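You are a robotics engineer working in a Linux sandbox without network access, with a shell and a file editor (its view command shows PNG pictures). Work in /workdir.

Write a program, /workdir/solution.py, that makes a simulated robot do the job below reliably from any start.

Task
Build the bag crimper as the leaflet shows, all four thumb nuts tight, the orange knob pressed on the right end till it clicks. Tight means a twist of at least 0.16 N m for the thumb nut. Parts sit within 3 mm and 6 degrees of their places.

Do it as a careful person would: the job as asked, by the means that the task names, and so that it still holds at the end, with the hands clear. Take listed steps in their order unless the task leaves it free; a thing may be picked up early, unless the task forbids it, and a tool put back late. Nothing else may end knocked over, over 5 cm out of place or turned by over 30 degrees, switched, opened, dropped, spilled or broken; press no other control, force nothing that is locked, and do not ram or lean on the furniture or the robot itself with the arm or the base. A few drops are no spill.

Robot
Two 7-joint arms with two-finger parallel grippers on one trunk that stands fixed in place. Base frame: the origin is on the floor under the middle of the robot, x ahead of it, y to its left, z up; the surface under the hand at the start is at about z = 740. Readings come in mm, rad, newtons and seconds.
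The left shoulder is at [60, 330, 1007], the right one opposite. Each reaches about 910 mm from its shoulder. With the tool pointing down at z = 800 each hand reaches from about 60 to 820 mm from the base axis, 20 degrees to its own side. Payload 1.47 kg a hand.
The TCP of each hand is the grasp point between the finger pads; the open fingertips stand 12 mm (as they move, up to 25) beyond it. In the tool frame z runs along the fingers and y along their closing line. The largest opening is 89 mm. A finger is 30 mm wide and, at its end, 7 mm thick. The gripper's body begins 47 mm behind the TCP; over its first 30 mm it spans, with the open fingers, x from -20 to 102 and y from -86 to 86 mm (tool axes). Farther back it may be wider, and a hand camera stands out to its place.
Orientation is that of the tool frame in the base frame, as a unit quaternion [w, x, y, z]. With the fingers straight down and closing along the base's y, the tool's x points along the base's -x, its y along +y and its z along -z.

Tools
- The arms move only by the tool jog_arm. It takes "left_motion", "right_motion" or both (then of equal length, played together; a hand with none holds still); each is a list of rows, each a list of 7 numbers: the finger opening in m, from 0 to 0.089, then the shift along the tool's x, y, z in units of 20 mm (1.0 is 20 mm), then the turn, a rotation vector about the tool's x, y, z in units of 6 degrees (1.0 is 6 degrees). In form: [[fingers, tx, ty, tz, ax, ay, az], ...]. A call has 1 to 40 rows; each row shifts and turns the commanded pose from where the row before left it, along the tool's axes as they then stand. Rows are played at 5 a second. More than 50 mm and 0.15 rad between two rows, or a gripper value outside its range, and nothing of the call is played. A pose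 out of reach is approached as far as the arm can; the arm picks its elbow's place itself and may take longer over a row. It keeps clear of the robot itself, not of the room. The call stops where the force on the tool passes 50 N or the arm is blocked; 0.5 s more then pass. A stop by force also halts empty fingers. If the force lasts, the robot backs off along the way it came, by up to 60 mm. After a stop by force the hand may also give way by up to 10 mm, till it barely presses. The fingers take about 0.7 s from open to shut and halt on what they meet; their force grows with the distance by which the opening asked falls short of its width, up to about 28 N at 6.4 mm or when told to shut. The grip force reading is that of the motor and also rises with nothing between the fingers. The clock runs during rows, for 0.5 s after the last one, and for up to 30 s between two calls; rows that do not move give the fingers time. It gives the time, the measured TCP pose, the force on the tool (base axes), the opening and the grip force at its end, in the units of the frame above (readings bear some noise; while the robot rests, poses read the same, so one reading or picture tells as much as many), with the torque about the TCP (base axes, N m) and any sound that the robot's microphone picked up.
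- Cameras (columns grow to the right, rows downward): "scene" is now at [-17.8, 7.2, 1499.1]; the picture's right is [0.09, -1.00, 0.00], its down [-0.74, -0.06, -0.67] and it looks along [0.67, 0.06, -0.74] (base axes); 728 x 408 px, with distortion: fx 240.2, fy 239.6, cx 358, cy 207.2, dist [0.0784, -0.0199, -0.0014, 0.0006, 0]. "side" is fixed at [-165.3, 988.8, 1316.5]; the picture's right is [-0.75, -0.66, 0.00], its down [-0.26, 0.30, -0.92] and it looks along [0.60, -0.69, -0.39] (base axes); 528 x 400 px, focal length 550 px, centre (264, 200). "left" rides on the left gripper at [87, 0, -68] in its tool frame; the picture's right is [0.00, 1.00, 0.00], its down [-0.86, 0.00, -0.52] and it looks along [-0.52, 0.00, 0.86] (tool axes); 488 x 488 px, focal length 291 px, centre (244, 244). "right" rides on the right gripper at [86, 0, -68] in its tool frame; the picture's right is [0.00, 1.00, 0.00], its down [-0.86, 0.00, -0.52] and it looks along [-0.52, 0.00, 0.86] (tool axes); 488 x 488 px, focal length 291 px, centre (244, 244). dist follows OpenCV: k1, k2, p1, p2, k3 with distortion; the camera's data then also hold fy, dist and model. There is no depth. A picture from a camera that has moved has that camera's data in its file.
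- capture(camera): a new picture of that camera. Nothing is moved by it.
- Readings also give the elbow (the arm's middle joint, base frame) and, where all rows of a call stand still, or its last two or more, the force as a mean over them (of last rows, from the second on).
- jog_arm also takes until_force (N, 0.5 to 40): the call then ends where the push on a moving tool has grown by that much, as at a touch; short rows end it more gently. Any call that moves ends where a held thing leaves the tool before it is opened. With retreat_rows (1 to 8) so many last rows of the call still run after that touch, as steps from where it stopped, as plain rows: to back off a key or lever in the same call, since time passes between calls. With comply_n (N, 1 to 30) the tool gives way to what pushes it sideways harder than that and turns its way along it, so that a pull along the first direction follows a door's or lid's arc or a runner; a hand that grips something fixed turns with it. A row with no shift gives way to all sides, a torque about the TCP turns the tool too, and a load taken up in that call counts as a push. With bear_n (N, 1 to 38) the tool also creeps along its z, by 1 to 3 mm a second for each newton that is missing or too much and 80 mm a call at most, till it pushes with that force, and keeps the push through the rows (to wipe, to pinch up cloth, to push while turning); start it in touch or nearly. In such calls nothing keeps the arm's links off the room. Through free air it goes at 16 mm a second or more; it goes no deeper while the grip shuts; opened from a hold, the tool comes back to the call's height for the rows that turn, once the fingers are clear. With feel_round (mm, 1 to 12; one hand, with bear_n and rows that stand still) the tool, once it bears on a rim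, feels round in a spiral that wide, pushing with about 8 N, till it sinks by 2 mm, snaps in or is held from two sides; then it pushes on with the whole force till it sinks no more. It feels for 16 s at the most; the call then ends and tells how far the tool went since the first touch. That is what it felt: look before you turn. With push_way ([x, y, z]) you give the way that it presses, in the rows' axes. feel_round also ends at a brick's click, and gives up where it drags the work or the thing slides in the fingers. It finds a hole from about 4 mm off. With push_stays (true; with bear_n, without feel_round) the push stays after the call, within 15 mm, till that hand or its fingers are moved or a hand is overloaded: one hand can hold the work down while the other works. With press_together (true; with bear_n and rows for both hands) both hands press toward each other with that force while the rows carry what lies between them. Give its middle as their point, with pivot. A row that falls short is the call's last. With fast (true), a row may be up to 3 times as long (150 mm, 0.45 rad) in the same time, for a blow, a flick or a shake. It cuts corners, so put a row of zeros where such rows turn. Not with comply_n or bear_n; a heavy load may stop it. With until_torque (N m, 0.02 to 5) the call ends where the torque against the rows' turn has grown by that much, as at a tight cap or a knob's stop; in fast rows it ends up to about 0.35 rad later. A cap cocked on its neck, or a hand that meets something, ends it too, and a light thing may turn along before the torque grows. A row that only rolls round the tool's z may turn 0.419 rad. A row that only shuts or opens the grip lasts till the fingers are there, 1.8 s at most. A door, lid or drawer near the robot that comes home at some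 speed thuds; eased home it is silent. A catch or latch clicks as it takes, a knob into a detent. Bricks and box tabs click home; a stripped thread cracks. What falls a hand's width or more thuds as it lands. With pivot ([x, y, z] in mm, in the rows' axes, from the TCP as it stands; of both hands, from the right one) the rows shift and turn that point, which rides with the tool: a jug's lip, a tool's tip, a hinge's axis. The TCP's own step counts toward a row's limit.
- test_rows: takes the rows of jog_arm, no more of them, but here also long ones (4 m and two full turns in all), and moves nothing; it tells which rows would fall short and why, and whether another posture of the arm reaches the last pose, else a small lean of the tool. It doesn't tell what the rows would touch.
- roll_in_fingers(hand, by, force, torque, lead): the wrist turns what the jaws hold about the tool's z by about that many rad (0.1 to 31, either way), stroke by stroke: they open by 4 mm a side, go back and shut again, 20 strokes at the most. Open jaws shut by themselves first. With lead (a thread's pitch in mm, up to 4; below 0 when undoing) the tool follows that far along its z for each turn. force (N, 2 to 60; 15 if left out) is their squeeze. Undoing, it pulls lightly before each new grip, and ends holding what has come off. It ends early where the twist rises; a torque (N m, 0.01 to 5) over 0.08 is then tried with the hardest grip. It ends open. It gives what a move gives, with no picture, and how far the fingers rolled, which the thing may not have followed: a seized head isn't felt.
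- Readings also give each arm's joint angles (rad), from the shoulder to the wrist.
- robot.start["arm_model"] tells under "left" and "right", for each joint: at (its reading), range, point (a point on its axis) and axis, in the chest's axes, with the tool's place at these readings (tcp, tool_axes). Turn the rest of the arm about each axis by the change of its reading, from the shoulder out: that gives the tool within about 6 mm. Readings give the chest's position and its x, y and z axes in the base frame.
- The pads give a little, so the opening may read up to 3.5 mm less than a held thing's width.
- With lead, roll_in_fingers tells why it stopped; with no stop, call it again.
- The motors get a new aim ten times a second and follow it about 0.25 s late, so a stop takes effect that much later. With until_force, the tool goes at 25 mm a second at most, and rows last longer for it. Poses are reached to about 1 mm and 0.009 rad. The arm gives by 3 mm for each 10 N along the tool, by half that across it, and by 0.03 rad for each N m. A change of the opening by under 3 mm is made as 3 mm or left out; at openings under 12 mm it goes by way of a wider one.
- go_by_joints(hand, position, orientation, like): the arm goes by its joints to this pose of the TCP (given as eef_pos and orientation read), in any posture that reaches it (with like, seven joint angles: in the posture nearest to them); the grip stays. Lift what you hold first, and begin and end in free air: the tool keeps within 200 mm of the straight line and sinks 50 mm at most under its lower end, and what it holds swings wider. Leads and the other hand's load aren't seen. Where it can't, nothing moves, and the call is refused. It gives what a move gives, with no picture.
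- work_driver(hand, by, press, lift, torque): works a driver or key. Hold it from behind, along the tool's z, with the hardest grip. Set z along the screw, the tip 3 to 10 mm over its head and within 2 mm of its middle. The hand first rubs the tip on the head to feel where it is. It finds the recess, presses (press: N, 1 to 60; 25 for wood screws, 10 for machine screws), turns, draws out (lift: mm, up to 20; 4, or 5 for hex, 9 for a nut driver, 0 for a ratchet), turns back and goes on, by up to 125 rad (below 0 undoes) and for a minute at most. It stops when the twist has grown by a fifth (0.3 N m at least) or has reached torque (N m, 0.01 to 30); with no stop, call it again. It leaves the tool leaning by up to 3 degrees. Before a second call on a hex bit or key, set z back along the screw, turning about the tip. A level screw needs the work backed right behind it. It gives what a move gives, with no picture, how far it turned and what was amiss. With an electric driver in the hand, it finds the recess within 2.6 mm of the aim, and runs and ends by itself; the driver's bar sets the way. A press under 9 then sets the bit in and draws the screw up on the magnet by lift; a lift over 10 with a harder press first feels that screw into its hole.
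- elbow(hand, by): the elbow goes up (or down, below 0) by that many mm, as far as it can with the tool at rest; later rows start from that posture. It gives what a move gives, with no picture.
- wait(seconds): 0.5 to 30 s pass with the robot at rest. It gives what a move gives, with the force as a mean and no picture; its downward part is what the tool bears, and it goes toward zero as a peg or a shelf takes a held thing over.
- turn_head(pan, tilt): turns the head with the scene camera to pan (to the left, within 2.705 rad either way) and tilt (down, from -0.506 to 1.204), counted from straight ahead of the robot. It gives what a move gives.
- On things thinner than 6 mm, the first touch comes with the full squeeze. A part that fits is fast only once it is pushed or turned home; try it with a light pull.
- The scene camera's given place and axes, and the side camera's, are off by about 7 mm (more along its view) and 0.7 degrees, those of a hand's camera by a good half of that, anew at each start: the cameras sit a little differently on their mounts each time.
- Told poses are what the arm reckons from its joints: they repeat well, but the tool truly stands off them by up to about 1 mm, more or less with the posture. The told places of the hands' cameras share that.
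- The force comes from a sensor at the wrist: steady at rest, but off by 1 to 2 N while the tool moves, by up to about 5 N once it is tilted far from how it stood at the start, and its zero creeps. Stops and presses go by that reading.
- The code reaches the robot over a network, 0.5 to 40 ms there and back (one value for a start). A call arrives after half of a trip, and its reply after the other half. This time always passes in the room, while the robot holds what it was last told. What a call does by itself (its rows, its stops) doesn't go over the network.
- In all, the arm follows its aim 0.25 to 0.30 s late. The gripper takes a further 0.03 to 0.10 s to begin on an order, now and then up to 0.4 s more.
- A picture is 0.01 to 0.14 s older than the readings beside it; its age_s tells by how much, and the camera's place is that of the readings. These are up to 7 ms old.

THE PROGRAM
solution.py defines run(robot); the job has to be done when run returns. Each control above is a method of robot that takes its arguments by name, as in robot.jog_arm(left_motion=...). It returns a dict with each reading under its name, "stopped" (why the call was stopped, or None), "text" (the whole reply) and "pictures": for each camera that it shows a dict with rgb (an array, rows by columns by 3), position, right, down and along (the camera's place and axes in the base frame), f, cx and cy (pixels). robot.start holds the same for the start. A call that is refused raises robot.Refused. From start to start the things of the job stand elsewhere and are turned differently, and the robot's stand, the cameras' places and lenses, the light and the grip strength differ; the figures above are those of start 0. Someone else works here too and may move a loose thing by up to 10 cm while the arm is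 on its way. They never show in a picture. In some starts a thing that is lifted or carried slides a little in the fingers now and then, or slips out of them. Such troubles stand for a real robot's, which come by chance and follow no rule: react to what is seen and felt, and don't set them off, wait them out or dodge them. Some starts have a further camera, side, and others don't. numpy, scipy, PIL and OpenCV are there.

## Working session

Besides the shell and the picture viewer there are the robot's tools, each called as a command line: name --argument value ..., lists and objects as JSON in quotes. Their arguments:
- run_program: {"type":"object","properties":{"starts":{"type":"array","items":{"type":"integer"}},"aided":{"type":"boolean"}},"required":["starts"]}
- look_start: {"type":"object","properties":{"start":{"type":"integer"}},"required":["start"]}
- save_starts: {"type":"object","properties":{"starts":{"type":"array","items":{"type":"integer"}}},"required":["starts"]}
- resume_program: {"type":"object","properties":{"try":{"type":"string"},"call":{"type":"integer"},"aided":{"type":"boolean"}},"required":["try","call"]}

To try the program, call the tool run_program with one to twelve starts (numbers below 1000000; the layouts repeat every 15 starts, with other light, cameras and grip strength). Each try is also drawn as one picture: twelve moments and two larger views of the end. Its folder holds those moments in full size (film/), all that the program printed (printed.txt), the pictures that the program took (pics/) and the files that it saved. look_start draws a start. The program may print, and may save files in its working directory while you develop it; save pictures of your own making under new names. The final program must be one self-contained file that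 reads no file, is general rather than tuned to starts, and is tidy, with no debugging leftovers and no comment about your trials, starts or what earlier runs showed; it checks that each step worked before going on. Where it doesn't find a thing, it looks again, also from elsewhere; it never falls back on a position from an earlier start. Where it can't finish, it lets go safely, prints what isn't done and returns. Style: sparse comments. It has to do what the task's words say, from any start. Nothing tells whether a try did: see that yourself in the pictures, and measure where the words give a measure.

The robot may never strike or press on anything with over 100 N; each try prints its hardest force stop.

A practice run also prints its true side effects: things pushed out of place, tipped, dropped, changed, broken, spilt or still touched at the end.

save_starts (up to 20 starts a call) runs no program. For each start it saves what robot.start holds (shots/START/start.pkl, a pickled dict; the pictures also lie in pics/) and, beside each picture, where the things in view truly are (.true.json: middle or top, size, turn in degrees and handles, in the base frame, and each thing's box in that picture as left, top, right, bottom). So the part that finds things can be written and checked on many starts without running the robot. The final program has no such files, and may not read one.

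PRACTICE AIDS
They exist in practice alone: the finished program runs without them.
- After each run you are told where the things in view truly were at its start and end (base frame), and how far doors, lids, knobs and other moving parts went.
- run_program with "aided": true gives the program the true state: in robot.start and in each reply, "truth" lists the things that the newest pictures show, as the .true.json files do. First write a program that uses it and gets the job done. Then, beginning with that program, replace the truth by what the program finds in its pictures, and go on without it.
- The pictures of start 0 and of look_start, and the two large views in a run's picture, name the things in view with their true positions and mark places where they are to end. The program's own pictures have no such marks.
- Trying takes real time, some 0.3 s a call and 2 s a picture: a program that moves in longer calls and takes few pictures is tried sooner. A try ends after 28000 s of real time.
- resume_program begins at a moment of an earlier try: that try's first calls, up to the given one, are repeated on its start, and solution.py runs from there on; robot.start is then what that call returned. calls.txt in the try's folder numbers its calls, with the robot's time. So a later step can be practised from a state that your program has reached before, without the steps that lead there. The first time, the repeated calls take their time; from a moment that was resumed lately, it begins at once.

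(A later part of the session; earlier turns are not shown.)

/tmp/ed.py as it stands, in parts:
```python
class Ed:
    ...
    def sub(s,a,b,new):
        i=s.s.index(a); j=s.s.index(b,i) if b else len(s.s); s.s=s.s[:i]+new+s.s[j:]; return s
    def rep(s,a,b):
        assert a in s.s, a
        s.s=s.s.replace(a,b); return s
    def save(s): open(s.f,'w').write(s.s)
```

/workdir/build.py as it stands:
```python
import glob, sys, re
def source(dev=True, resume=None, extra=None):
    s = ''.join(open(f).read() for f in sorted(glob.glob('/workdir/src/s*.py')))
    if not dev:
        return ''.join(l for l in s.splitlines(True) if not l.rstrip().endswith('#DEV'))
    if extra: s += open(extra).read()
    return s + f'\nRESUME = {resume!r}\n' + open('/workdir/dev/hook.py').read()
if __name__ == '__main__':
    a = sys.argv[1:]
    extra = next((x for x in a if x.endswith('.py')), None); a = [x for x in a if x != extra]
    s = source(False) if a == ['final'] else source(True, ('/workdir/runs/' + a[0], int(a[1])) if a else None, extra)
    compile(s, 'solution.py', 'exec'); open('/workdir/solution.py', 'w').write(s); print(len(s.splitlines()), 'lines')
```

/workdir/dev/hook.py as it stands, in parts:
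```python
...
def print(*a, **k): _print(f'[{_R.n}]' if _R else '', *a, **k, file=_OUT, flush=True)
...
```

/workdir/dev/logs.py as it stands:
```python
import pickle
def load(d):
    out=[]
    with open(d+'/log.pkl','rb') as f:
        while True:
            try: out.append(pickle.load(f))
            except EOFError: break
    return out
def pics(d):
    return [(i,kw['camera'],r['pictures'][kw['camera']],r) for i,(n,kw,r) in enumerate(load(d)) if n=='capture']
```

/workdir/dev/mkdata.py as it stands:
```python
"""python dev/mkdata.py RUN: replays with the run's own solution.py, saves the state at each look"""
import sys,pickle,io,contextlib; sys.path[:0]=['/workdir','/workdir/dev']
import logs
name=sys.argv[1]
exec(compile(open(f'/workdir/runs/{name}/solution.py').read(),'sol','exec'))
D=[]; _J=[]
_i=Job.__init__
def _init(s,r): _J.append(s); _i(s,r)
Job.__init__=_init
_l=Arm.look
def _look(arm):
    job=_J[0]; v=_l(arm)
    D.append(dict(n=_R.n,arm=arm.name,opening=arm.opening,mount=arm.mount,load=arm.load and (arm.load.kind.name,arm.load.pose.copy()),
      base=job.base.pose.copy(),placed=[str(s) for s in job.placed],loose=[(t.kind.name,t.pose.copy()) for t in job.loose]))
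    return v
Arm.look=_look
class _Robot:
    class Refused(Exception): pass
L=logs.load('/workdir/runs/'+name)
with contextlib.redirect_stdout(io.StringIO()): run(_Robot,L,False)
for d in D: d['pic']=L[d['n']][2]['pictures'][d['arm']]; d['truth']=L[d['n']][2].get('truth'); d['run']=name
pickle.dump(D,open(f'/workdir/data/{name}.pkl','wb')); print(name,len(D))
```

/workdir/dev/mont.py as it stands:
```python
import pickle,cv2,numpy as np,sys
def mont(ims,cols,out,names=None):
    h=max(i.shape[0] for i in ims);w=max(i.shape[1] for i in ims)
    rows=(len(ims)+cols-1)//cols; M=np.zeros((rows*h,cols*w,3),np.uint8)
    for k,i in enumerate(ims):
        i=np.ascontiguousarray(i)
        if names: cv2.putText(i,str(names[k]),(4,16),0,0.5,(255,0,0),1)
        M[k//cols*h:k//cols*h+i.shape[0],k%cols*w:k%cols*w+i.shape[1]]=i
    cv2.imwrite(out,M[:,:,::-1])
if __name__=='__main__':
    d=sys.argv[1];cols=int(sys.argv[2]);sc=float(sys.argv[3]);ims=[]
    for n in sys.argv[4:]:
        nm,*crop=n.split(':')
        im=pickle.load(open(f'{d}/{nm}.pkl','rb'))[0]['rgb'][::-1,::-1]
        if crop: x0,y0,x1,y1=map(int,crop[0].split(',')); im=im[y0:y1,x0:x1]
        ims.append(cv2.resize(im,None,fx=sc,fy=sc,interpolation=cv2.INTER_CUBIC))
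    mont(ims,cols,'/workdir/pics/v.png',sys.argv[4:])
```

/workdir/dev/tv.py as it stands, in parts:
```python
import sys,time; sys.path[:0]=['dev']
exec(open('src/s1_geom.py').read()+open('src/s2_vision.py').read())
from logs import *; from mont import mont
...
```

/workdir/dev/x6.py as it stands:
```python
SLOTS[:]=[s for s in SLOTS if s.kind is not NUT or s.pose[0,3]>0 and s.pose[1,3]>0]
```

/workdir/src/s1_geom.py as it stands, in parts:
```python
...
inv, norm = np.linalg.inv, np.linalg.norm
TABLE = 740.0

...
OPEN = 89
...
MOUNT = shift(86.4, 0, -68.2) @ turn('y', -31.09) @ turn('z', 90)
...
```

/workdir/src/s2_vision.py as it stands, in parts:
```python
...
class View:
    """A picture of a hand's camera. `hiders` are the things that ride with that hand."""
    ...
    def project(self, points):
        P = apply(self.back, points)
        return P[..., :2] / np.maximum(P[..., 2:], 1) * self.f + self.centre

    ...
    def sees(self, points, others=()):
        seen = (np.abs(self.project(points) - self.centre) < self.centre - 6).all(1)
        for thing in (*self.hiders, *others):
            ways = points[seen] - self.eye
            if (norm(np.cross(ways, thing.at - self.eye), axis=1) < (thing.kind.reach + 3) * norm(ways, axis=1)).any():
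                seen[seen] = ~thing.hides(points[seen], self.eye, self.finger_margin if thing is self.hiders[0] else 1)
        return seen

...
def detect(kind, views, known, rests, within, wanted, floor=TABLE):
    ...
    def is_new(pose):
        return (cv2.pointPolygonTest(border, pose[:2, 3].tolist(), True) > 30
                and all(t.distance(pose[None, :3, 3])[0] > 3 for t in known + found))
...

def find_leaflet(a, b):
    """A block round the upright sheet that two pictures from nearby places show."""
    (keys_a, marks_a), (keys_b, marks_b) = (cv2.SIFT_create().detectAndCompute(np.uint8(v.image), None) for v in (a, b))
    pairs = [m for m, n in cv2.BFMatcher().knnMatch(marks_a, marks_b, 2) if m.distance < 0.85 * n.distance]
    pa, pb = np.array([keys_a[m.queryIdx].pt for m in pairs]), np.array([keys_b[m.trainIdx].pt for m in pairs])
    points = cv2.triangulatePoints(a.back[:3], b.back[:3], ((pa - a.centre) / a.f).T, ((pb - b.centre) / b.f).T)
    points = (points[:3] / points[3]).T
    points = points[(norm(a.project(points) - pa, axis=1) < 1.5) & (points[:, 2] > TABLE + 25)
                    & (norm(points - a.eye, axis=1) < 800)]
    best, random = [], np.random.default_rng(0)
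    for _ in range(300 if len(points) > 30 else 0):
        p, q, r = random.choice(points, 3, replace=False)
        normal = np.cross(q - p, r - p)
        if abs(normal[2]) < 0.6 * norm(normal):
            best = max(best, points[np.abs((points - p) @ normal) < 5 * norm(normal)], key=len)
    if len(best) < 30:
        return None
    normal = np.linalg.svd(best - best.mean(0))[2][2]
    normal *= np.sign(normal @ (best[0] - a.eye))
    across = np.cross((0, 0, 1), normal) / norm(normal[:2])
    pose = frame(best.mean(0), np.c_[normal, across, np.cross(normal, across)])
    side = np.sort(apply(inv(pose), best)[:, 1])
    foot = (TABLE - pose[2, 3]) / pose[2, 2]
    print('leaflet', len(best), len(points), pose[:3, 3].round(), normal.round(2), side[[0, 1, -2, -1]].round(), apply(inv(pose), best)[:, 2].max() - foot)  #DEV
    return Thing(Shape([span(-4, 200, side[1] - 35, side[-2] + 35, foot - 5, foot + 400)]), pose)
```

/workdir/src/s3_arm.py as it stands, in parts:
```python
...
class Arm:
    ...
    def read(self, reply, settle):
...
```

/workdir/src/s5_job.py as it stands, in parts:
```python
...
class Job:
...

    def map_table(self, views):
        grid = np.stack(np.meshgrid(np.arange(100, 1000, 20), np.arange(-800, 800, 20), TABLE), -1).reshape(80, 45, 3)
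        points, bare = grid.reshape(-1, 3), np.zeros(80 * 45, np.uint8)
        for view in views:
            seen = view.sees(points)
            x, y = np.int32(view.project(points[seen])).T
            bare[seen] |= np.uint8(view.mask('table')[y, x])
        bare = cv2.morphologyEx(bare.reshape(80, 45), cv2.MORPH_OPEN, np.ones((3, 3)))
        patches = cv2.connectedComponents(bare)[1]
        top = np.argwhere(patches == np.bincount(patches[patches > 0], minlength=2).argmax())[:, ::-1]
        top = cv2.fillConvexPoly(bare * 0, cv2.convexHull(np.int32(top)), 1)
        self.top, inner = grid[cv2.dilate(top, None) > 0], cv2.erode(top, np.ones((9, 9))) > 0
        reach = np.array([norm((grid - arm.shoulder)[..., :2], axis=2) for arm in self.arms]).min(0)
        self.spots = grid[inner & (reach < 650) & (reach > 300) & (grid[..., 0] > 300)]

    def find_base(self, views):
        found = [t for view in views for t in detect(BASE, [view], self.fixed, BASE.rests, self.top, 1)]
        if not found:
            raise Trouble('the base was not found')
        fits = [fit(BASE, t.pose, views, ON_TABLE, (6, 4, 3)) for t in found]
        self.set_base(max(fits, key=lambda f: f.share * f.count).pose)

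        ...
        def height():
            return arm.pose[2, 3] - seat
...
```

```bash
cd /workdir && cat > /tmp/e.py <<'EOF'
from ed import Ed
Ed('s2_vision.py').rep('''def find_leaflet(a, b):''','''def table_edge(views, start, outward):
    """The place on a way outward where a long straight edge crosses it at the table's height."""
    outward = np.array(outward, float)
    for point in start + np.outer(np.arange(0, 900, 5), outward):
        line, steps = point + np.outer(np.arange(-250, 251, 20), np.cross(outward, (0, 0, 1))), []
        for view in views:
            seen = line[view.sees(line - 12 * outward) & view.sees(line + 12 * outward)]
            a, b = (view.image[tuple(np.int32(view.project(seen + side * outward)).T[::-1])] for side in (-12, 12))
            steps += list(norm(a - b, axis=1) / norm(a + b + 1, axis=1))
        if len(steps) < 8 or np.percentile(steps, 25) > 0.12:
            break
    return point + 10 * outward


def find_leaflet(a, b):''').rep("True) > 30","True) > 5").save()
Ed('s5_job.py').sub('''    def map_table(self, views):''','''    def find_base(self, views):''','''    def map_table(self, views):
        near, left, right = (table_edge(views, np.array([x, -100, TABLE]), way)
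                             for x, way in ((400, (-1, 0, 0)), (560, (0, 1, 0)), (560, (0, -1, 0))))
        print('table', near, left, right)  #DEV
        grid = np.meshgrid(np.linspace(near[0], FAR, 40), np.linspace(right[1], left[1], 61), TABLE)
        grid = np.stack(grid, -1)[:, :, 0]
        self.top, inner = grid.reshape(-1, 3), grid[4:-4, 4:-4].reshape(-1, 3)
        reach = np.min([norm((inner - arm.shoulder)[:, :2], axis=1) for arm in self.arms], 0)
        self.spots = inner[(reach < 650) & (reach > 300) & (inner[:, 0] > 300)]

''').save()
Ed('s1_geom.py').rep("TABLE = 740.0","TABLE, FAR = 740.0, 1000").save()
EOF
cat dev/ed.py; PYTHONPATH=dev python /tmp/e.py && sed -n '/def map_table/,/def set_base/p' src/s5_job.py && cat > dev/t13.py <<'EOF'
exec(open('/workdir/dev/env.py').read())
for run in ('012_start0','012_start1','012_start2','012_start3','012_start5','012_start13','011_start9','008_start14','006_start7'):
    L=[]
    with open(f'/workdir/runs/{run}/log.pkl','rb') as f:
        for i in range(60):
            try: L.append(pickle.load(f))
            except EOFError: break
    pics=[(kw['camera'],r['pictures'][kw['camera']]) for n,kw,r in L if n=='capture'][:8]
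    views=[View(p,OPEN,MOUNT) for c,p in pics]; t=time.time()
    print(run,[table_edge(views, np.array([x, -100, TABLE]), way)[:2] for x, way in ((400, (-1, 0, 0)), (560, (0, 1, 0)), (560, (0, -1, 0)))],round(time.time()-t,1))
EOF
python dev/t13.py
```

```text
class Ed:
    def __init__(s,f): s.f='/workdir/src/'+f; s.s=open(s.f).read()
    def sub(s,a,b,new):
        i=s.s.index(a); j=s.s.index(b,i) if b else len(s.s); s.s=s.s[:i]+new+s.s[j:]; return s
    def rep(s,a,b):
        assert a in s.s, a
        s.s=s.s.replace(a,b); return s
    def save(s): open(s.f,'w').write(s.s)
    def map_table(self, views):
        near, left, right = (table_edge(views, np.array([x, -100, TABLE]), way)
                             for x, way in ((400, (-1, 0, 0)), (560, (0, 1, 0)), (560, (0, -1, 0))))
        print('table', near, left, right)  #DEV
        grid = np.meshgrid(np.linspace(near[0], FAR, 40), np.linspace(right[1], left[1], 61), TABLE)
        grid = np.stack(grid, -1)[:, :, 0]
        self.top, inner = grid.reshape(-1, 3), grid[4:-4, 4:-4].reshape(-1, 3)
        reach = np.min([norm((inner - arm.shoulder)[:, :2], axis=1) for arm in self.arms], 0)
        self.spots = inner[(reach < 650) & (reach > 300) & (inner[:, 0] > 300)]

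    def find_base(self, views):
        found = [t for view in views for t in detect(BASE, [view], self.fixed, BASE.rests, self.top, 1)]
        if not found:
            raise Trouble('the base was not found')
        fits = [fit(BASE, t.pose, views, ON_TABLE, (6, 4, 3)) for t in found]
        self.set_base(max(fits, key=lambda f: f.share * f.count).pose)

    def set_base(self, pose):
 012_start0 [array([ 245., -100.]), array([560., 515.]), array([ 560., -675.])] 0.7
 012_start1 [array([ 190., -100.]), array([560., 465.]), array([ 560., -735.])] 0.8
 012_start2 [array([ 250., -100.]), array([560., 470.]), array([ 560., -730.])] 0.7
 012_start3 [array([ 195., -100.]), array([560., 415.]), array([ 560., -785.])] 0.8
 012_start5 [array([ 245., -100.]), array([560., 580.]), array([ 560., -630.])] 0.7
 012_start13 [array([ 200., -100.]), array([560., 465.]), array([ 560., -725.])] 0.8
 011_start9 [array([ 190., -100.]), array([560., 525.]), array([ 560., -680.])] 0.8
 008_start14 [array([ 190., -100.]), array([560., 365.]), array([ 560., -795.])] 0.8
 006_start7 [array([ 195., -100.]), array([560., 465.]), array([ 560., -725.])] 0.8
```

```bash
cd /workdir && python build.py dev/x6.py
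```

```text
1533 lines
```

run_program --starts '[0,3,5,1,2,14]' --aided true

```text
start 0: the program ran to its end; ended at 303 s after 207 calls; force stops 0; side effects: none; picture: runs/013_start0/film.png
truly, at the start (base frame, mm): crimper base middle [685.0, -80.0, 810.0], turned -98.0 degrees; feed block middle [549.0, -2.0, 762.0], turned -98.0 degrees; lower bearing middle [470.0, 409.0, 755.0], turned -165.0 degrees; lower bearing middle [857.0, 167.0, 755.0], turned 85.0 degrees; double bearing middle [735.0, 111.0, 755.0], turned 21.0 degrees; double bearing middle [556.0, 231.0, 755.0], turned -116.0 degrees; bearing cover middle [546.0, 424.0, 749.0], turned 37.0 degrees; bearing cover middle [652.0, 408.0, 749.0], turned 2.0 degrees; long axle roller middle [686.0, -281.0, 764.0], turned -89.0 degrees; pink roller middle [699.0, -343.0, 764.0], turned -89.0 degrees; spring sleeve middle [490.0, 306.0, 750.0], turned 78.0 degrees; spring sleeve middle [647.0, 97.0, 750.0], turned 158.0 degrees; spring sleeve middle [680.0, 147.0, 750.0], turned -114.0 degrees; spring sleeve middle [505.0, 107.0, 750.0], turned -149.0 degrees; crimper bridge middle [857.0, -489.0, 747.0], turned -13.0 degrees; thumb nut middle [630.0, 191.0, 748.0], turned -11.0 degrees
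truly, at the end (base frame, mm): crimper base middle [505.0, -40.0, 810.0], turned -95.0 degrees; feed block middle [322.0, 60.0, 762.0], turned -134.0 degrees; lower bearing middle [534.0, 43.0, 773.0], turned -95.0 degrees; lower bearing middle [898.0, 112.0, 755.0], turned 83.0 degrees; double bearing middle [735.0, 111.0, 755.0], turned 21.0 degrees; double bearing middle [556.0, 231.0, 755.0], turned -116.0 degrees; bearing cover middle [546.0, 424.0, 749.0], turned 37.0 degrees; bearing cover middle [652.0, 408.0, 749.0], turned 2.0 degrees; long axle roller middle [686.0, -281.0, 764.0], turned -89.0 degrees; pink roller middle [699.0, -343.0, 764.0], turned -89.0 degrees; spring sleeve middle [490.0, 306.0, 750.0], turned 78.0 degrees; spring sleeve middle [647.0, 97.0, 750.0], turned 158.0 degrees; spring sleeve middle [680.0, 147.0, 750.0], turned -114.0 degrees; spring sleeve middle [505.0, 107.0, 750.0], turned -149.0 degrees; crimper bridge middle [857.0, -489.0, 747.0], turned -13.0 degrees; thumb nut middle [630.0, 191.0, 748.0], turned -11.0 degrees
[204] no lower bearing was found
[207] Not done: the lower bearing at 85, 22 is not in place
[207] END sim 303.2 real 415 cpu 35

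start 3: the program ran to its end; ended at 629 s after 375 calls; force stops 0; side effects: none; picture: runs/013_start3/film.png
truly, at the start (base frame, mm): crimper base middle [663.0, -195.0, 810.0], turned -100.0 degrees; feed block middle [400.0, -324.0, 762.0], turned -19.0 degrees; lower bearing middle [741.0, -11.0, 755.0], turned 156.0 degrees; lower bearing middle [415.0, 79.0, 755.0], turned -113.0 degrees; double bearing middle [563.0, 346.0, 755.0], turned 99.0 degrees; double bearing middle [670.0, 292.0, 755.0], turned -157.0 degrees; bearing cover middle [362.0, 209.0, 749.0], turned -86.0 degrees; bearing cover middle [776.0, 197.0, 749.0], turned 171.0 degrees; long axle roller middle [615.0, -360.0, 764.0], turned -90.0 degrees; pink roller middle [627.0, -422.0, 764.0], turned -90.0 degrees; spring sleeve middle [539.0, 187.0, 750.0], turned -168.0 degrees; spring sleeve middle [422.0, 17.0, 750.0], turned -95.0 degrees; spring sleeve middle [736.0, 93.0, 750.0], turned -104.0 degrees; spring sleeve middle [384.0, 171.0, 750.0], turned 174.0 degrees; crimper bridge middle [731.0, -567.0, 747.0], turned -101.0 degrees; thumb nut middle [634.0, 124.0, 748.0], turned -63.0 degrees
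truly, at the end (base frame, mm): crimper base middle [526.0, -11.0, 810.0], turned -96.0 degrees; feed block middle [332.0, -459.0, 762.0], turned -3.0 degrees; lower bearing middle [538.0, -98.0, 773.0], turned 84.0 degrees; lower bearing middle [558.0, 71.0, 773.0], turned -97.0 degrees; double bearing middle [557.0, 71.0, 803.0], turned 84.0 degrees; double bearing middle [538.0, -98.0, 803.0], turned -96.0 degrees; bearing cover middle [557.0, 71.0, 827.0], turned -96.0 degrees; bearing cover middle [538.0, -98.0, 827.0], turned -96.0 degrees; long axle roller middle [546.0, -27.0, 787.0], turned -6.0 degrees; pink roller middle [547.0, -15.0, 817.0], turned -6.0 degrees; spring sleeve middle [539.0, 187.0, 750.0], turned -168.0 degrees; spring sleeve middle [422.0, 17.0, 750.0], turned -95.0 degrees; spring sleeve middle [736.0, 93.0, 750.0], turned -104.0 degrees; spring sleeve middle [384.0, 171.0, 750.0], turned 174.0 degrees; crimper bridge middle [731.0, -567.0, 747.0], turned -101.0 degrees; thumb nut middle [634.0, 124.0, 748.0], turned -63.0 degrees
[370]  set down feed block [ 484. -280.  762.] slant 0
[375] Not done: the feed block at 0, -22 is not in place
[375] END sim 628.5 real 949 cpu 55

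start 5: the program ran to its end; ended at 587 s after 345 calls; force stops 0; side effects: none; picture: runs/013_start5/film.png
truly, at the start (base frame, mm): crimper base middle [689.0, -55.0, 810.0], turned -92.0 degrees; feed block middle [545.0, -44.0, 762.0], turned 71.0 degrees; lower bearing middle [682.0, 179.0, 755.0], turned -159.0 degrees; lower bearing middle [580.0, 138.0, 755.0], turned 102.0 degrees; double bearing middle [431.0, -70.0, 755.0], turned -80.0 degrees; double bearing middle [789.0, 491.0, 755.0], turned -76.0 degrees; bearing cover middle [563.0, 258.0, 749.0], turned -171.0 degrees; bearing cover middle [719.0, 423.0, 749.0], turned 179.0 degrees; long axle roller middle [670.0, -230.0, 764.0], turned -88.0 degrees; pink roller middle [684.0, -292.0, 764.0], turned -88.0 degrees; spring sleeve middle [366.0, 400.0, 750.0], turned 79.0 degrees; spring sleeve middle [747.0, 227.0, 750.0], turned -38.0 degrees; spring sleeve middle [599.0, 498.0, 750.0], turned 50.0 degrees; spring sleeve middle [644.0, 251.0, 750.0], turned 41.0 degrees; crimper bridge middle [903.0, -373.0, 747.0], turned 19.0 degrees; thumb nut middle [711.0, 330.0, 748.0], turned 55.0 degrees
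truly, at the end (base frame, mm): crimper base middle [509.0, -57.0, 810.0], turned -103.0 degrees; feed block middle [328.0, -456.0, 762.0], turned 13.0 degrees; lower bearing middle [512.0, -145.0, 773.0], turned -103.0 degrees; lower bearing middle [548.0, 21.0, 773.0], turned 77.0 degrees; double bearing middle [548.0, 21.0, 803.0], turned -103.0 degrees; double bearing middle [512.0, -145.0, 803.0], turned -103.0 degrees; bearing cover middle [548.0, 21.0, 827.0], turned -103.0 degrees; bearing cover middle [512.0, -145.0, 827.0], turned 77.0 degrees; long axle roller middle [527.0, -75.0, 787.0], turned -12.0 degrees; pink roller middle [530.0, -63.0, 817.0], turned -12.0 degrees; spring sleeve middle [366.0, 400.0, 750.0], turned 79.0 degrees; spring sleeve middle [747.0, 227.0, 750.0], turned -38.0 degrees; spring sleeve middle [599.0, 498.0, 750.0], turned 50.0 degrees; spring sleeve middle [644.0, 251.0, 750.0], turned 41.0 degrees; crimper bridge middle [903.0, -373.0, 747.0], turned 19.0 degrees; thumb nut middle [711.0, 330.0, 748.0], turned 55.0 degrees
[340]  set down feed block [ 596. -430.  762.] slant 1
[345] Not done: the feed block at 0, -22 is not in place
[345] END sim 586.5 real 961 cpu 52

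start 1: the program ran to its end; ended at 381 s after 205 calls; force stops 0; side effects: none; picture: runs/013_start1/film.png
truly, at the start (base frame, mm): crimper base middle [680.0, -117.0, 810.0], turned -78.0 degrees; feed block middle [509.0, -83.0, 762.0], turned -83.0 degrees; lower bearing middle [404.0, -94.0, 755.0], turned -134.0 degrees; lower bearing middle [883.0, 234.0, 755.0], turned 3.0 degrees; double bearing middle [694.0, 139.0, 755.0], turned -41.0 degrees; double bearing middle [559.0, 112.0, 755.0], turned 10.0 degrees; bearing cover middle [497.0, 356.0, 749.0], turned -81.0 degrees; bearing cover middle [331.0, 138.0, 749.0], turned 62.0 degrees; long axle roller middle [596.0, -307.0, 764.0], turned -89.0 degrees; pink roller middle [609.0, -369.0, 764.0], turned -89.0 degrees; spring sleeve middle [432.0, -3.0, 750.0], turned 127.0 degrees; spring sleeve middle [560.0, 222.0, 750.0], turned -140.0 degrees; spring sleeve middle [476.0, 218.0, 750.0], turned -17.0 degrees; spring sleeve middle [565.0, 350.0, 750.0], turned -98.0 degrees; crimper bridge middle [611.0, -553.0, 747.0], turned 2.0 degrees; thumb nut middle [616.0, 185.0, 748.0], turned -54.0 degrees
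truly, at the end (base frame, mm): crimper base middle [534.0, 15.0, 810.0], turned -74.0 degrees; feed block middle [381.0, -310.0, 762.0], turned -180.0 degrees; lower bearing middle [532.0, 103.0, 773.0], turned -74.0 degrees; lower bearing middle [579.0, -60.0, 773.0], turned -74.0 degrees; double bearing middle [694.0, 139.0, 755.0], turned -41.0 degrees; double bearing middle [305.0, 33.0, 749.0], turned 109.0 degrees; bearing cover middle [497.0, 356.0, 749.0], turned -81.0 degrees; bearing cover middle [331.0, 138.0, 749.0], turned 62.0 degrees; long axle roller middle [559.0, 10.0, 787.0], turned 16.0 degrees; pink roller middle [609.0, -369.0, 764.0], turned -89.0 degrees; spring sleeve middle [432.0, -3.0, 750.0], turned 127.0 degrees; spring sleeve middle [560.0, 222.0, 750.0], turned -140.0 degrees; spring sleeve middle [476.0, 218.0, 750.0], turned -17.0 degrees; spring sleeve middle [565.0, 350.0, 750.0], turned -98.0 degrees; crimper bridge middle [611.0, -553.0, 747.0], turned 2.0 degrees; thumb nut middle [616.0, 185.0, 748.0], turned -54.0 degrees
[205]    found double bearing [305.  32. 749.] 25 [0. 1. 0.] 0.94
[205] Not done: the double bearing at -85, 22 is not in place
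[205] END sim 381.4 real 548 cpu 66

start 2: the program ran to its end; ended at 540 s after 296 calls; force stops 0; side effects: none; picture: runs/013_start2/film.png
truly, at the start (base frame, mm): crimper base middle [735.0, -137.0, 810.0], turned -86.0 degrees; feed block middle [543.0, -217.0, 762.0], turned 166.0 degrees; lower bearing middle [420.0, -93.0, 755.0], turned 126.0 degrees; lower bearing middle [428.0, 180.0, 755.0], turned 67.0 degrees; double bearing middle [592.0, -4.0, 755.0], turned 68.0 degrees; double bearing middle [377.0, 35.0, 755.0], turned -68.0 degrees; bearing cover middle [684.0, 115.0, 749.0], turned -123.0 degrees; bearing cover middle [590.0, 311.0, 749.0], turned -56.0 degrees; long axle roller middle [696.0, -303.0, 764.0], turned -79.0 degrees; pink roller middle [719.0, -362.0, 764.0], turned -79.0 degrees; spring sleeve middle [798.0, 56.0, 750.0], turned 113.0 degrees; spring sleeve middle [526.0, -64.0, 750.0], turned -69.0 degrees; spring sleeve middle [691.0, 36.0, 750.0], turned -33.0 degrees; spring sleeve middle [721.0, 300.0, 750.0], turned 16.0 degrees; crimper bridge middle [665.0, -566.0, 747.0], turned 55.0 degrees; thumb nut middle [588.0, 149.0, 748.0], turned -121.0 degrees
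truly, at the end (base frame, mm): crimper base middle [536.0, 4.0, 810.0], turned -80.0 degrees; feed block middle [543.0, -217.0, 762.0], turned 166.0 degrees; lower bearing middle [367.0, -66.0, 749.0], turned 135.0 degrees; lower bearing middle [542.0, 92.0, 773.0], turned 101.0 degrees; double bearing middle [401.0, -191.0, 755.0], turned 45.0 degrees; double bearing middle [377.0, 35.0, 755.0], turned -68.0 degrees; bearing cover middle [517.0, 230.0, 749.0], turned -90.0 degrees; bearing cover middle [590.0, 311.0, 749.0], turned -56.0 degrees; long axle roller middle [696.0, -303.0, 764.0], turned -79.0 degrees; pink roller middle [719.0, -362.0, 764.0], turned -79.0 degrees; spring sleeve middle [798.0, 56.0, 750.0], turned 113.0 degrees; spring sleeve middle [459.0, -150.0, 750.0], turned -70.0 degrees; spring sleeve middle [691.0, 190.0, 750.0], turned -96.0 degrees; spring sleeve middle [721.0, 300.0, 750.0], turned 16.0 degrees; crimper bridge middle [665.0, -566.0, 747.0], turned 55.0 degrees; thumb nut middle [633.0, 190.0, 748.0], turned -121.0 degrees
[296]    found lower bearing [367. -67. 749.] 31 [0. 1. 0.] 1.0
[296] Not done: the lower bearing at 85, 22 is not in place
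[296] END sim 540.0 real 757 cpu 99

start 14: the program ran to its end; ended at 371 s after 190 calls; force stops 0; side effects: none; picture: runs/013_start14/film.png
truly, at the start (base frame, mm): crimper base middle [659.0, -206.0, 810.0], turned -90.0 degrees; feed block middle [507.0, -267.0, 762.0], turned 96.0 degrees; lower bearing middle [414.0, -318.0, 755.0], turned 139.0 degrees; lower bearing middle [795.0, 92.0, 755.0], turned -169.0 degrees; double bearing middle [564.0, 146.0, 755.0], turned -119.0 degrees; double bearing middle [765.0, -174.0, 755.0], turned -1.0 degrees; bearing cover middle [450.0, -148.0, 749.0], turned -104.0 degrees; bearing cover middle [300.0, -88.0, 749.0], turned -61.0 degrees; long axle roller middle [562.0, -424.0, 764.0], turned -71.0 degrees; pink roller middle [594.0, -479.0, 764.0], turned -71.0 degrees; spring sleeve middle [530.0, -162.0, 750.0], turned -133.0 degrees; spring sleeve middle [656.0, -45.0, 750.0], turned 21.0 degrees; spring sleeve middle [488.0, -91.0, 750.0], turned -2.0 degrees; spring sleeve middle [597.0, 64.0, 750.0], turned -67.0 degrees; crimper bridge middle [709.0, -652.0, 747.0], turned -98.0 degrees; thumb nut middle [673.0, 48.0, 748.0], turned -126.0 degrees
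truly, at the end (base frame, mm): crimper base middle [516.0, -45.0, 810.0], turned -94.0 degrees; feed block middle [507.0, -267.0, 762.0], turned 96.0 degrees; lower bearing middle [544.0, 38.0, 773.0], turned 85.0 degrees; lower bearing middle [532.0, -132.0, 773.0], turned -94.0 degrees; double bearing middle [650.0, 138.0, 755.0], turned -90.0 degrees; double bearing middle [765.0, -174.0, 755.0], turned -1.0 degrees; bearing cover middle [445.0, -160.0, 749.0], turned -107.0 degrees; bearing cover middle [300.0, -88.0, 749.0], turned -61.0 degrees; long axle roller middle [323.0, -458.0, 755.0], turned -90.0 degrees; pink roller middle [594.0, -479.0, 764.0], turned -71.0 degrees; spring sleeve middle [445.0, -209.0, 750.0], turned -134.0 degrees; spring sleeve middle [403.0, -55.0, 750.0], turned 21.0 degrees; spring sleeve middle [423.0, -94.0, 750.0], turned -2.0 degrees; spring sleeve middle [610.0, 194.0, 750.0], turned -66.0 degrees; crimper bridge middle [709.0, -652.0, 747.0], turned -98.0 degrees; thumb nut middle [673.0, 48.0, 748.0], turned -126.0 degrees
ValueError: matmul: Input operand 1 does not have enough dimensions (has 0, gufunc core with signature (n?,k),

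[190] END sim 370.8 real 498 cpu 33
```

```bash
cd /workdir/runs && grep -v -e 'base fit' -e ' off \[' -e ' load ' 013_start0/dev.txt | cut -c1-150 | tail -42; echo; grep -v -e 'base fit' -e ' off \[' -e ' load ' 013_start14/dev.txt | cut -c1-170 | tail -32
```

```text
[22]    found lower bearing [856. 167. 755.] 175 [ 0. -0.  1.] 0.96
[22]    found spring sleeve [646.  97. 750.] 0 [0. 0. 1.] 1.0
[22]    found spring sleeve [504. 108. 750.] 0 [-0.  0.  1.] 0.97
[22]    found spring sleeve [490. 306. 750.] 0 [-0.  0.  1.] 0.94
[22]    found spring sleeve [680. 148. 750.] 0 [-0.  0.  1.] 0.99
[22]    found thumb nut [629. 191. 750.] 0 [-0.  0.  1.] 0.97
[22]    found thumb nut [720. 344. 750.] 0 [-0. -0.  1.] 0.91
[22]    found thumb nut [855. 338. 750.] 0 [-0. -0.  1.] 0.94
[22]    found thumb nut [908. 252. 751.] 0 [0. 0. 1.] 0.91
[22] SLOT lower bearing at -85, 22
[22]  pulls [[-85.0, -6.0], [85.0, 50.0]] [[-125.0, 11.0], [-168.0, -10.0]] end [490.04 -29.12  -1.78] ['feed block', 'knob'] 2
[29]  set down knob [ 535. -240.  752.] slant 0
[32]    stop stopped in row 8 (right hand): the force on the tool changed by as muc [0.1 0.  0.3] [ 0.3  0.4 -3. ]
[34]  pulls [[-85.0, -6.0], [85.0, 50.0]] [[-125.0, 11.0], [-168.0, -10.0]] end [490.04 -29.12  -1.78] ['feed block'] 1
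[41]  set down feed block [322.  60. 762.] slant 0
[44]    stop stopped in row 8 (right hand): the force on the tool changed by as muc [-0.2 -0.2  0.2] [-0.3 -1.  -2.9]
[46]  pulls [[-85.0, -6.0], [85.0, 50.0]] [[-125.0, 11.0], [-168.0, -10.0]] end [490.04 -29.12  -1.78] [] 0
[53]    pulled left 20 [ 4.9 -1.8 -0.1] [-0.06 -0.17  0.05] 8.2 [-2.  -0.   0.7]
[57]    base [617. -57. 740.] -61 expected 609 -59 -64
[57]  pulls [[85.0, 50.0], [-85.0, -6.0]] [[-161.0, -17.0], [0.0, 0.0]] end [500.   -32.51  -1.69] [] 0
[64]    pulled right 0 [ 4.5 -7.6  0.1] [-0.17 -0.14 -0.02] 8.2 [-3.5  6.2  0.2]
[68]    base [506. -37. 740.] -95 expected 500 -33 -97
[80]    stop stopped in row 16 (left hand): the force on the tool changed by as muc [-0.1  0.1  0.8] [-0.5  0.3 -4.5]
[80]    caught at 105.7 of 122.0
[81]    felt [-0.5  0. ] 39.8 [-1.   0.6  0. ] t: 148.0 | the left tool went since the first touch: [-1.2, -0.4, -65.8] | stopped in row 2 (left hand)
[81]    down [-1.   0.6  0. ] 39.8
[84]    seated 0.97 89 [ 0.  -0.5  0.2]
[84] SLOT lower bearing at 85, 22
[89] the lower bearing is not between the pads
[93]    lost lower bearing [857. 167. 755.] 0
[93] SLOT lower bearing at 85, 22
[111]    long end 0.27 48 0.12 96
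[129]    long end 0.0 8 0.28 47
[147]    long end 0.67 58 0.35 95
[147] no lower bearing was found
[150] SLOT lower bearing at 85, 22
[168]    long end 0.23 48 0.18 96
[186]    long end 0.43 14 0.19 47
[204]    long end 0.82 55 0.32 95
[204] no lower bearing was found
[207] Not done: the lower bearing at 85, 22 is not in place
[207] END sim 303.2 real 415 cpu 35

[161]    via middle
[181]    maybe base [517. -44. 740.] -94 [ 0. -0.  1.] 0.79
[181]    maybe base [514. -45. 740.] -94 [ 0. -0.  1.] 0.78
[181]    roller off 435.6
[188]    roller off -0.8
[190] e 1527, in run
    try: _run(_R)
         ~~~~^^^^
  File "solution.py", line 1478, in run
    job.build()
    ~~~~~~~~~^^
  File "solution.py", line 1451, in build
    if not any(self.attempt(self.install, slot) for _ in range(3)):
           ~~~^^^^^^^^^^^^^^^^^^^^^^^^^^^^^^^^^^^^^^^^^^^^^^^^^^^^
  File "solution.py", line 1451, in <genexpr>
    if not any(self.attempt(self.install, slot) for _ in range(3)):
               ~~~~~~~~~~~~^^^^^^^^^^^^^^^^^^^^
  File "solution.py", line 1441, in attempt
    job()
    ~~~^^
  File "solution.py", line 1439, in <lambda>
    for job in (lambda: step(*arguments), self.recover, self.recover, self.recover):
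                        ~~~~^^^^^^^^^^^^
  File "solution.py", line 1422, in install
    self.verify(slot, view)
    ~~~~~~~~~~~^^^^^^^^^^^^
  File "solution.py", line 1397, in verify
    print('   seated', round(match.share, 2), match.count, (inv(self.base.pose) @ match.pose - slot.pose)[:3, 3].round(1))  #DEV
                                                            ~~~~~~~~~~~~~~~~~~~~^~~~~~~~~~~~
ValueError: matmul: Input operand 1 does not have enough dimensions (has 0, gufunc core with signature (n?,k),(k,m?)->(n?,m?) requires 1)

[190] END sim 370.8 real 498 cpu 33
```

```bash
cd /workdir && grep -e leaflet runs/013*/dev.txt; python dev/replay.py 013_start0 93 86 111 | tail -3; python - <<'EOF'
import sys; sys.path[:0]=['dev']
import logs
L=logs.load('runs/013_start0')
for i in range(84,112): print(i,L[i][0],L[i][1].get('camera',''),L[i][2]['t'] if not isinstance(L[i][2],str) else L[i][2],end='; ')
EOF
```

```text
runs/013_start0/dev.txt:[22] leaflet 207 254 [ 912. -113.  849.] [ 0.87 -0.01 -0.5 ] [-203. -200.  194.  195.] 221.41854397850193
runs/013_start1/dev.txt:[22] leaflet 269 331 [ 865. -140.  865.] [ 0.86 -0.01 -0.51] [-189. -189.  203.  206.] 238.3196219881601
runs/013_start14/dev.txt:[22] leaflet 135 175 [ 862. -238.  868.] [ 0.86 -0.01 -0.51] [-184. -184.  205.  205.] 242.5273994791014
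runs/013_start2/dev.txt:[22] leaflet 89 121 [ 915. -182.  860.] [ 0.86 -0.03 -0.5 ] [-209. -199.  185.  197.] 223.6873179225864
runs/013_start3/dev.txt:[22] leaflet 270 324 [ 856. -217.  859.] [ 0.87 -0.04 -0.49] [-191. -185.  206.  207.] 230.6155268601827
runs/013_start5/dev.txt:[22] leaflet 126 175 [900.  -6. 850.] [ 0.87  0.05 -0.49] [-183. -183.  209.  210.] 220.59839536446052
[111]    long end 0.27 48 0.12 96
[112] REPLAY END; next go_by_joints
[112] END sim 186.7 real 19 cpu 19Traceback (most recent call last):
  File "<stdin>", line 4, in <module>
KeyError: 't'
```

View /workdir/pics/v.png

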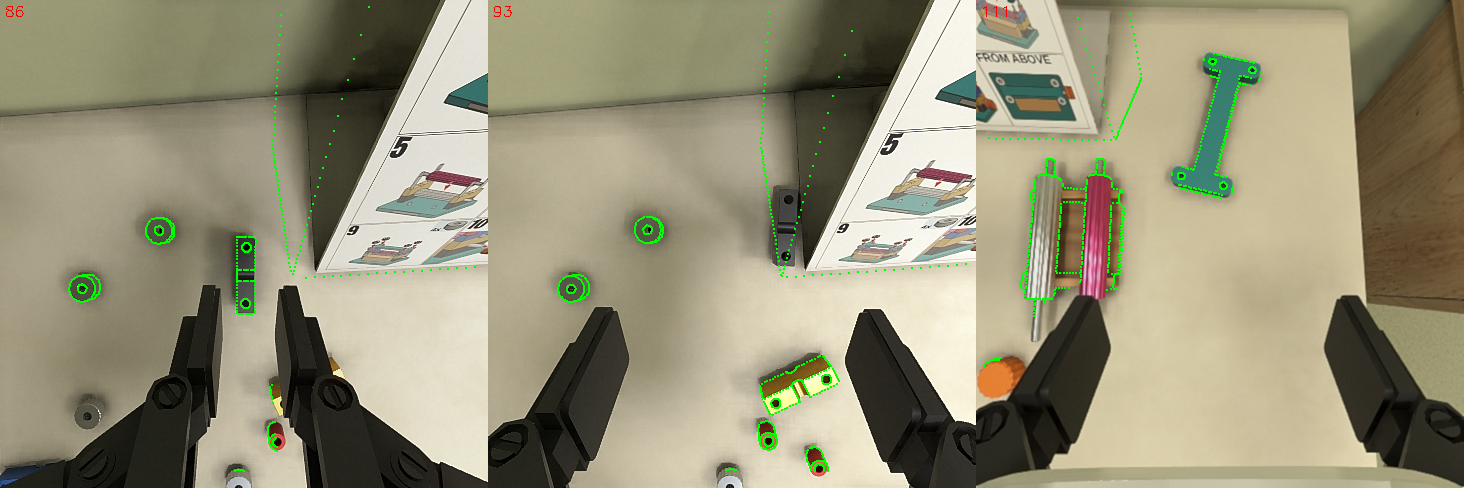

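```bash
cd /workdir/runs && f() { grep -v -e 'base fit' -e ' off \[' -e ' load ' -e '^\[22\]' -e ' stop ' $1/dev.txt | cut -c1-130; }; f 013_start3 | tail -22; echo; f 013_start1 | tail -28; echo;  f 013_start2 | tail -45
```

```text
[204]    seated 0.88 84 [ 0.4  0.2 -0. ]
[204] SLOT bearing cover at 85, 22
[211]  set down bearing cover [690. 260. 749.] slant 16
[227]    caught at 45.0 of 62.0
[228]    felt [-0.9 -0.1] 9.1 [0.1 0.1 0.6] t: 412.9 | the left tool went since the first touch: [-0.4, 0.1, -35.7] | stopped in r
[228]    down [0.1 0.1 0.6] 9.1
[231]    seated 0.97 71 [-0.1 -0.2  0.3]
[231] SLOT feed block at 0, -22
[260] the base was not found
[262]  set down feed block [ 484. -280.  762.] slant 0
[267] SLOT feed block at 0, -22
[269]    lost feed block [ 484. -280.  762.] 0
[287]    found feed block [ 333. -461.  762.] 0 [0. 0. 1.] 0.9
[314] the base was not found
[316]  set down feed block [ 484. -280.  762.] slant 0
[321] SLOT feed block at 0, -22
[323]    lost feed block [ 484. -280.  762.] 0
[341]    found feed block [ 334. -457.  762.] -174 [ 0. -0.  1.] 0.94
[368] the base was not found
[370]  set down feed block [ 484. -280.  762.] slant 0
[375] Not done: the feed block at 0, -22 is not in place
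[375] END sim 628.5 real 949 cpu 55

[113]  set down lower bearing [690. 370. 755.] slant 30
[130]    caught at 105.4 of 122.0
[131]    felt [-0.4  0.3] 39.4 [0.2 0.2 0.4] t: 235.2 | the left tool went since the first touch: [-0.5, 0.4, -65.8] | stopped in 
[131]    down [0.2 0.2 0.4] 39.4
[134]    seated 0.98 89 [-0.3 -0.3 -0.1]
[134] SLOT long axle roller at 0, 22
[137]    long end 0.72 47 0.39 36
[146]    down [-0.1  0.2 -2.5] 1.7
[147]    roller off -0.2
[150]    seated 0.86 190 [0.3 0.4 1.7]
[150]    long end 0.53 47 0.19 32
[150] SLOT double bearing at -85, 22
[153]    lost double bearing [693. 140. 755.] 0
[158] the double bearing is not between the pads
[162]    lost double bearing [382.  49. 749.] 0
[162]    found double bearing [291.  72. 749.] 129 [-0.  1.  0.] 0.89
[162] SLOT double bearing at -85, 22
[169]  set down double bearing [339.  50. 749.] slant 1
[181]  set down double bearing [339.  30. 749.] slant 0
[192]    SLIP jog_arm [341.  30. 953.] 0.0 stopped in row 11 (left hand): the held thing left the tool; the commanded pose is now 
[192] the double bearing slipped out
[195]    found double bearing [306.  29. 749.] 25 [ 0.  1. -0.] 0.89
[195] SLOT double bearing at -85, 22
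[202]    SLIP jog_arm [306.  28. 953.] 0.0 stopped in row 11 (right hand): the held thing left the tool; the commanded pose is now
[202] the double bearing slipped out
[205]    found double bearing [305.  32. 749.] 25 [0. 1. 0.] 0.94
[205] Not done: the double bearing at -85, 22 is not in place
[205] END sim 381.4 real 548 cpu 66

[66]  set down bearing cover [516. 230. 749.] slant 0
[71]  pulls [[85.0, 50.0], [-85.0, -6.0]] [[-126.0, 108.0], [-146.0, 44.0]] end [545.22  36.4   -1.14] ['spring sleeve'] 1
[77]    SLIP jog_arm [691.  36. 952.] 0.0 stopped in row 11 (left hand): the held thing left the tool; the commanded pose is now t
[77] the spring sleeve slipped out
[80]    found spring sleeve [690.  34. 750.] 0 [-0.  0.  1.] 1.0
[80]  pulls [[85.0, 50.0], [-85.0, -6.0]] [[-126.0, 108.0], [-146.0, 44.0]] end [545.22  36.4   -1.14] ['spring sleeve'] 1
[86]    SLIP jog_arm [690.  35. 919.] 0.0 stopped in row 10 (left hand): the held thing left the tool; the commanded pose is now t
[86] the spring sleeve slipped out
[90]    found spring sleeve [691.  34. 750.] 0 [-0.  0.  1.] 0.94
[90]  pulls [[85.0, 50.0], [-85.0, -6.0]] [[-126.0, 108.0], [-146.0, 44.0]] end [545.22  36.4   -1.14] ['spring sleeve'] 1
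[97]  set down spring sleeve [690. 190. 750.] slant 15
[102]  pulls [[85.0, 50.0], [-85.0, -6.0]] [[-126.0, 108.0], [-146.0, 44.0]] end [545.22  36.4   -1.14] [] 0
[109]    pulled right 20 [ 5.  -7.8  0.1] [-0.09  0.02 -0.08] 7.9 [-3.2  9.7  0.2]
[113]    base [643. -25. 739.] -105 expected 636 -14 -104
[113]  pulls [[-85.0, 50.0], [85.0, -6.0]] [[-130.0, 44.0], [-27.0, 29.0]] end [549.2   19.31  -1.25] [] 0
[120]    pulled left 20 [ 4.8  3.8 -0.1] [0.04 0.   0.04] 7.6 [-3.2 -3.7  0.2]
[124]    base [575.  -6. 739.] -68 expected 569 -12 -67
[124]  pulls [[85.0, 50.0], [85.0, -6.0]] [[-57.0, 4.0], [0.0, 0.0]] end [529.37  10.85  -1.37] ['spring sleeve'] 1
[132]  set down spring sleeve [ 458. -150.  750.] slant 0
[137]  pulls [[85.0, 50.0], [85.0, -6.0]] [[-57.0, 4.0], [0.0, 0.0]] end [529.37  10.85  -1.37] [] 0
[143]    pulled right 0 [ 6.8 -4.5  0.4] [-0.08 -0.11  0.  ] 7.6 [-4.6  6.4  1.2]
[147]    base [536.   4. 740.] -79 expected 529 11 -79
[161]    down [-0.3 -0.5 -0.6] 41.6
[164]    seated 0.9 87 [-0.4 -0.4  0. ]
[164] SLOT lower bearing at 85, 22
[171]    SLIP jog_arm [420. -94. 892.] 0.0 stopped in row 9 (right hand): the held thing left the tool; the commanded pose is now 
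[171] the lower bearing slipped out
[175]    found lower bearing [361. -48. 749.] 21 [ 0.  1. -0.] 0.86
[175] SLOT lower bearing at 85, 22
[182]  set down lower bearing [381. -90. 749.] slant 1
[194]  set down lower bearing [381. -90. 749.] slant 0
[206]  set down lower bearing [381. -90. 749.] slant 0
[218]  set down lower bearing [381. -90. 749.] slant 0
[230]  set down lower bearing [381. -90. 749.] slant 0
[242]  set down lower bearing [381. -90. 749.] slant 0
[247] the lower bearing could not be picked up
[250] SLOT lower bearing at 85, 22
[257]  set down lower bearing [381. -90. 749.] slant 0
[269]  set down lower bearing [381. -90. 749.] slant 0
[281]  set down lower bearing [381. -90. 749.] slant 1
[292]    SLIP jog_arm [381. -89. 920.] 0.0 stopped in row 10 (right hand): the held thing left the tool; the commanded pose is now
[292] the lower bearing slipped out
[296]    found lower bearing [367. -67. 749.] 31 [0. 1. 0.] 1.0
[296] Not done: the lower bearing at 85, 22 is not in place
[296] END sim 540.0 real 757 cpu 99
```

```bash
cd /workdir/runs && grep -v -e '^\[22\]' 013_start14/dev.txt | cut -c1-140 | awk -F'[][]' '$2>135 && $2<190' | head -40
```

```text
[140]    load 0.92 0.92 change [-0.9 -0.   2.7] [-0.   0.1 -0.1] open 17.9
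[140]    base fit 0.93 365 [529.8   3.3 739.6] [-0.09 -0.03] -69.3
[142]    load 0.94 0.94 change [-0.2 -0.   0.2] [-0.  -0.1 -0. ] open 17.9
[142]    base fit 0.93 269 [530.    3.4 739.6] [-0.08 -0.08] -69.29
[142]    off [-0.1 -0.4  0.1] [ 0.1 -0.2 -0.2] drop 42
[143]    stop stopped in row 16 (left hand): the force on the tool changed by as muc [-0.5  0.4  0.3] [ 0.2  0.3 -4.3]
[143]    caught at 104.8 of 122.0
[144]    felt [-1.  -0.3] 36.9 [-0.4  0.7  0.6] t: 261.7 | the left tool went since the first touch: [-0.7, 0.5, -67.8] | stopped in row 2 (
[144]    down [-0.4  0.7  0.6] 36.9
[147]    base fit 0.92 407 [529.8   3.2 739. ] [-0.08  0.05] -69.19
[147]    seated 0.98 87 [ 0.1 -0.3 -0.7]
[147] SLOT long axle roller at 0, 22
[150]    long end 0.79 47 0.03 34
[150]  take right long axle roller [ 573. -421.  764.] slant 0 open 53.5 load [ 0.  -0.  14.7]
[156]    load 0.88 0.88 change [ 1.3 -0.  -0.6] [-0.  -0.2  0. ] open 28.8
[156]    base fit 0.94 254 [529.9   3.1 739.7] [-0.06 -0.14] -69.28
[158]    load 0.88 0.88 change [-0.  -0.  -0.1] [-0.  -0.1  0. ] open 28.8
[158]    base fit 0.79 159 [529.4   3.6 739.5] [-0.09 -0.02] -69.4
[158]    off [ 0.8 -1.2  0.2] [ 0.2  0.  -0.1] drop 0
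[159]    stop stopped in row 15 (right hand): the force on the tool changed by as mu [-0.3  0.1 -2.6] [-0.4 -0.1 -4.5]
[159]    down [-0.3  0.1 -2.6] 1.4
[160]    load 0.9 0.9 change [-0.1 -0.  -0.1] [-0.  -0.2  0. ] open 28.8
[160]    base fit 0 0 [548.3  -4.6 740. ] [-0.05  0.  ] -60.97
[161]    via middle
[181]    maybe base [517. -44. 740.] -94 [ 0. -0.  1.] 0.79
[181]    maybe base [514. -45. 740.] -94 [ 0. -0.  1.] 0.78
[181]    roller off 435.6
[188]    load not fitted 0.23
[188]    base fit 0.84 318 [515.  -45.  739.9] [0.   0.18] -94.04
[188]    roller off -0.8
```

```bash
cd /workdir && (for s in 0 1 2 3 5 14; do python dev/mkdata.py 013_start$s & done; wait) && cat > dev/t14.py <<'EOF'
exec(open('/workdir/dev/env.py').read())
ims=[];names=[]
for run,ns in (('013_start1',(153,)),('013_start14',(160,)),('013_start3',range(233,245)),('013_start0',(20,22))):
    L=logs.load('/workdir/runs/'+run)
    for n in ns:
        if L[n][0]=='capture': ims.append(L[n][2]['pictures'][L[n][1]['camera']]['rgb']); names.append(f'{run} {n}')
mont(ims,4,'/workdir/pics/v.png',names)
EOF
python dev/t14.py; awk -F'[][]' '$2>231 && $2<262' runs/013_start3/dev.txt | cut -c1-130
```

```text
[190] 013_start14 32
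[207] 013_start0 18
[345] 013_start5 65
[375] 013_start3 62
[205] 013_start1 40
[296] 013_start2 51
[234]  take right feed block [ 399. -324.  762.] slant 0 open 64.0 load [ 0.  -0.  25.9]
[240]    load 0.75 0.75 change [ 0.8  0.1 -0.3] [ 0.   0.1 -0. ] open 39.6
[240]    base fit 0 0 [538.4 -24.7 740. ] [ 0.01 -0.  ] -89.33
[260] the base was not found
```

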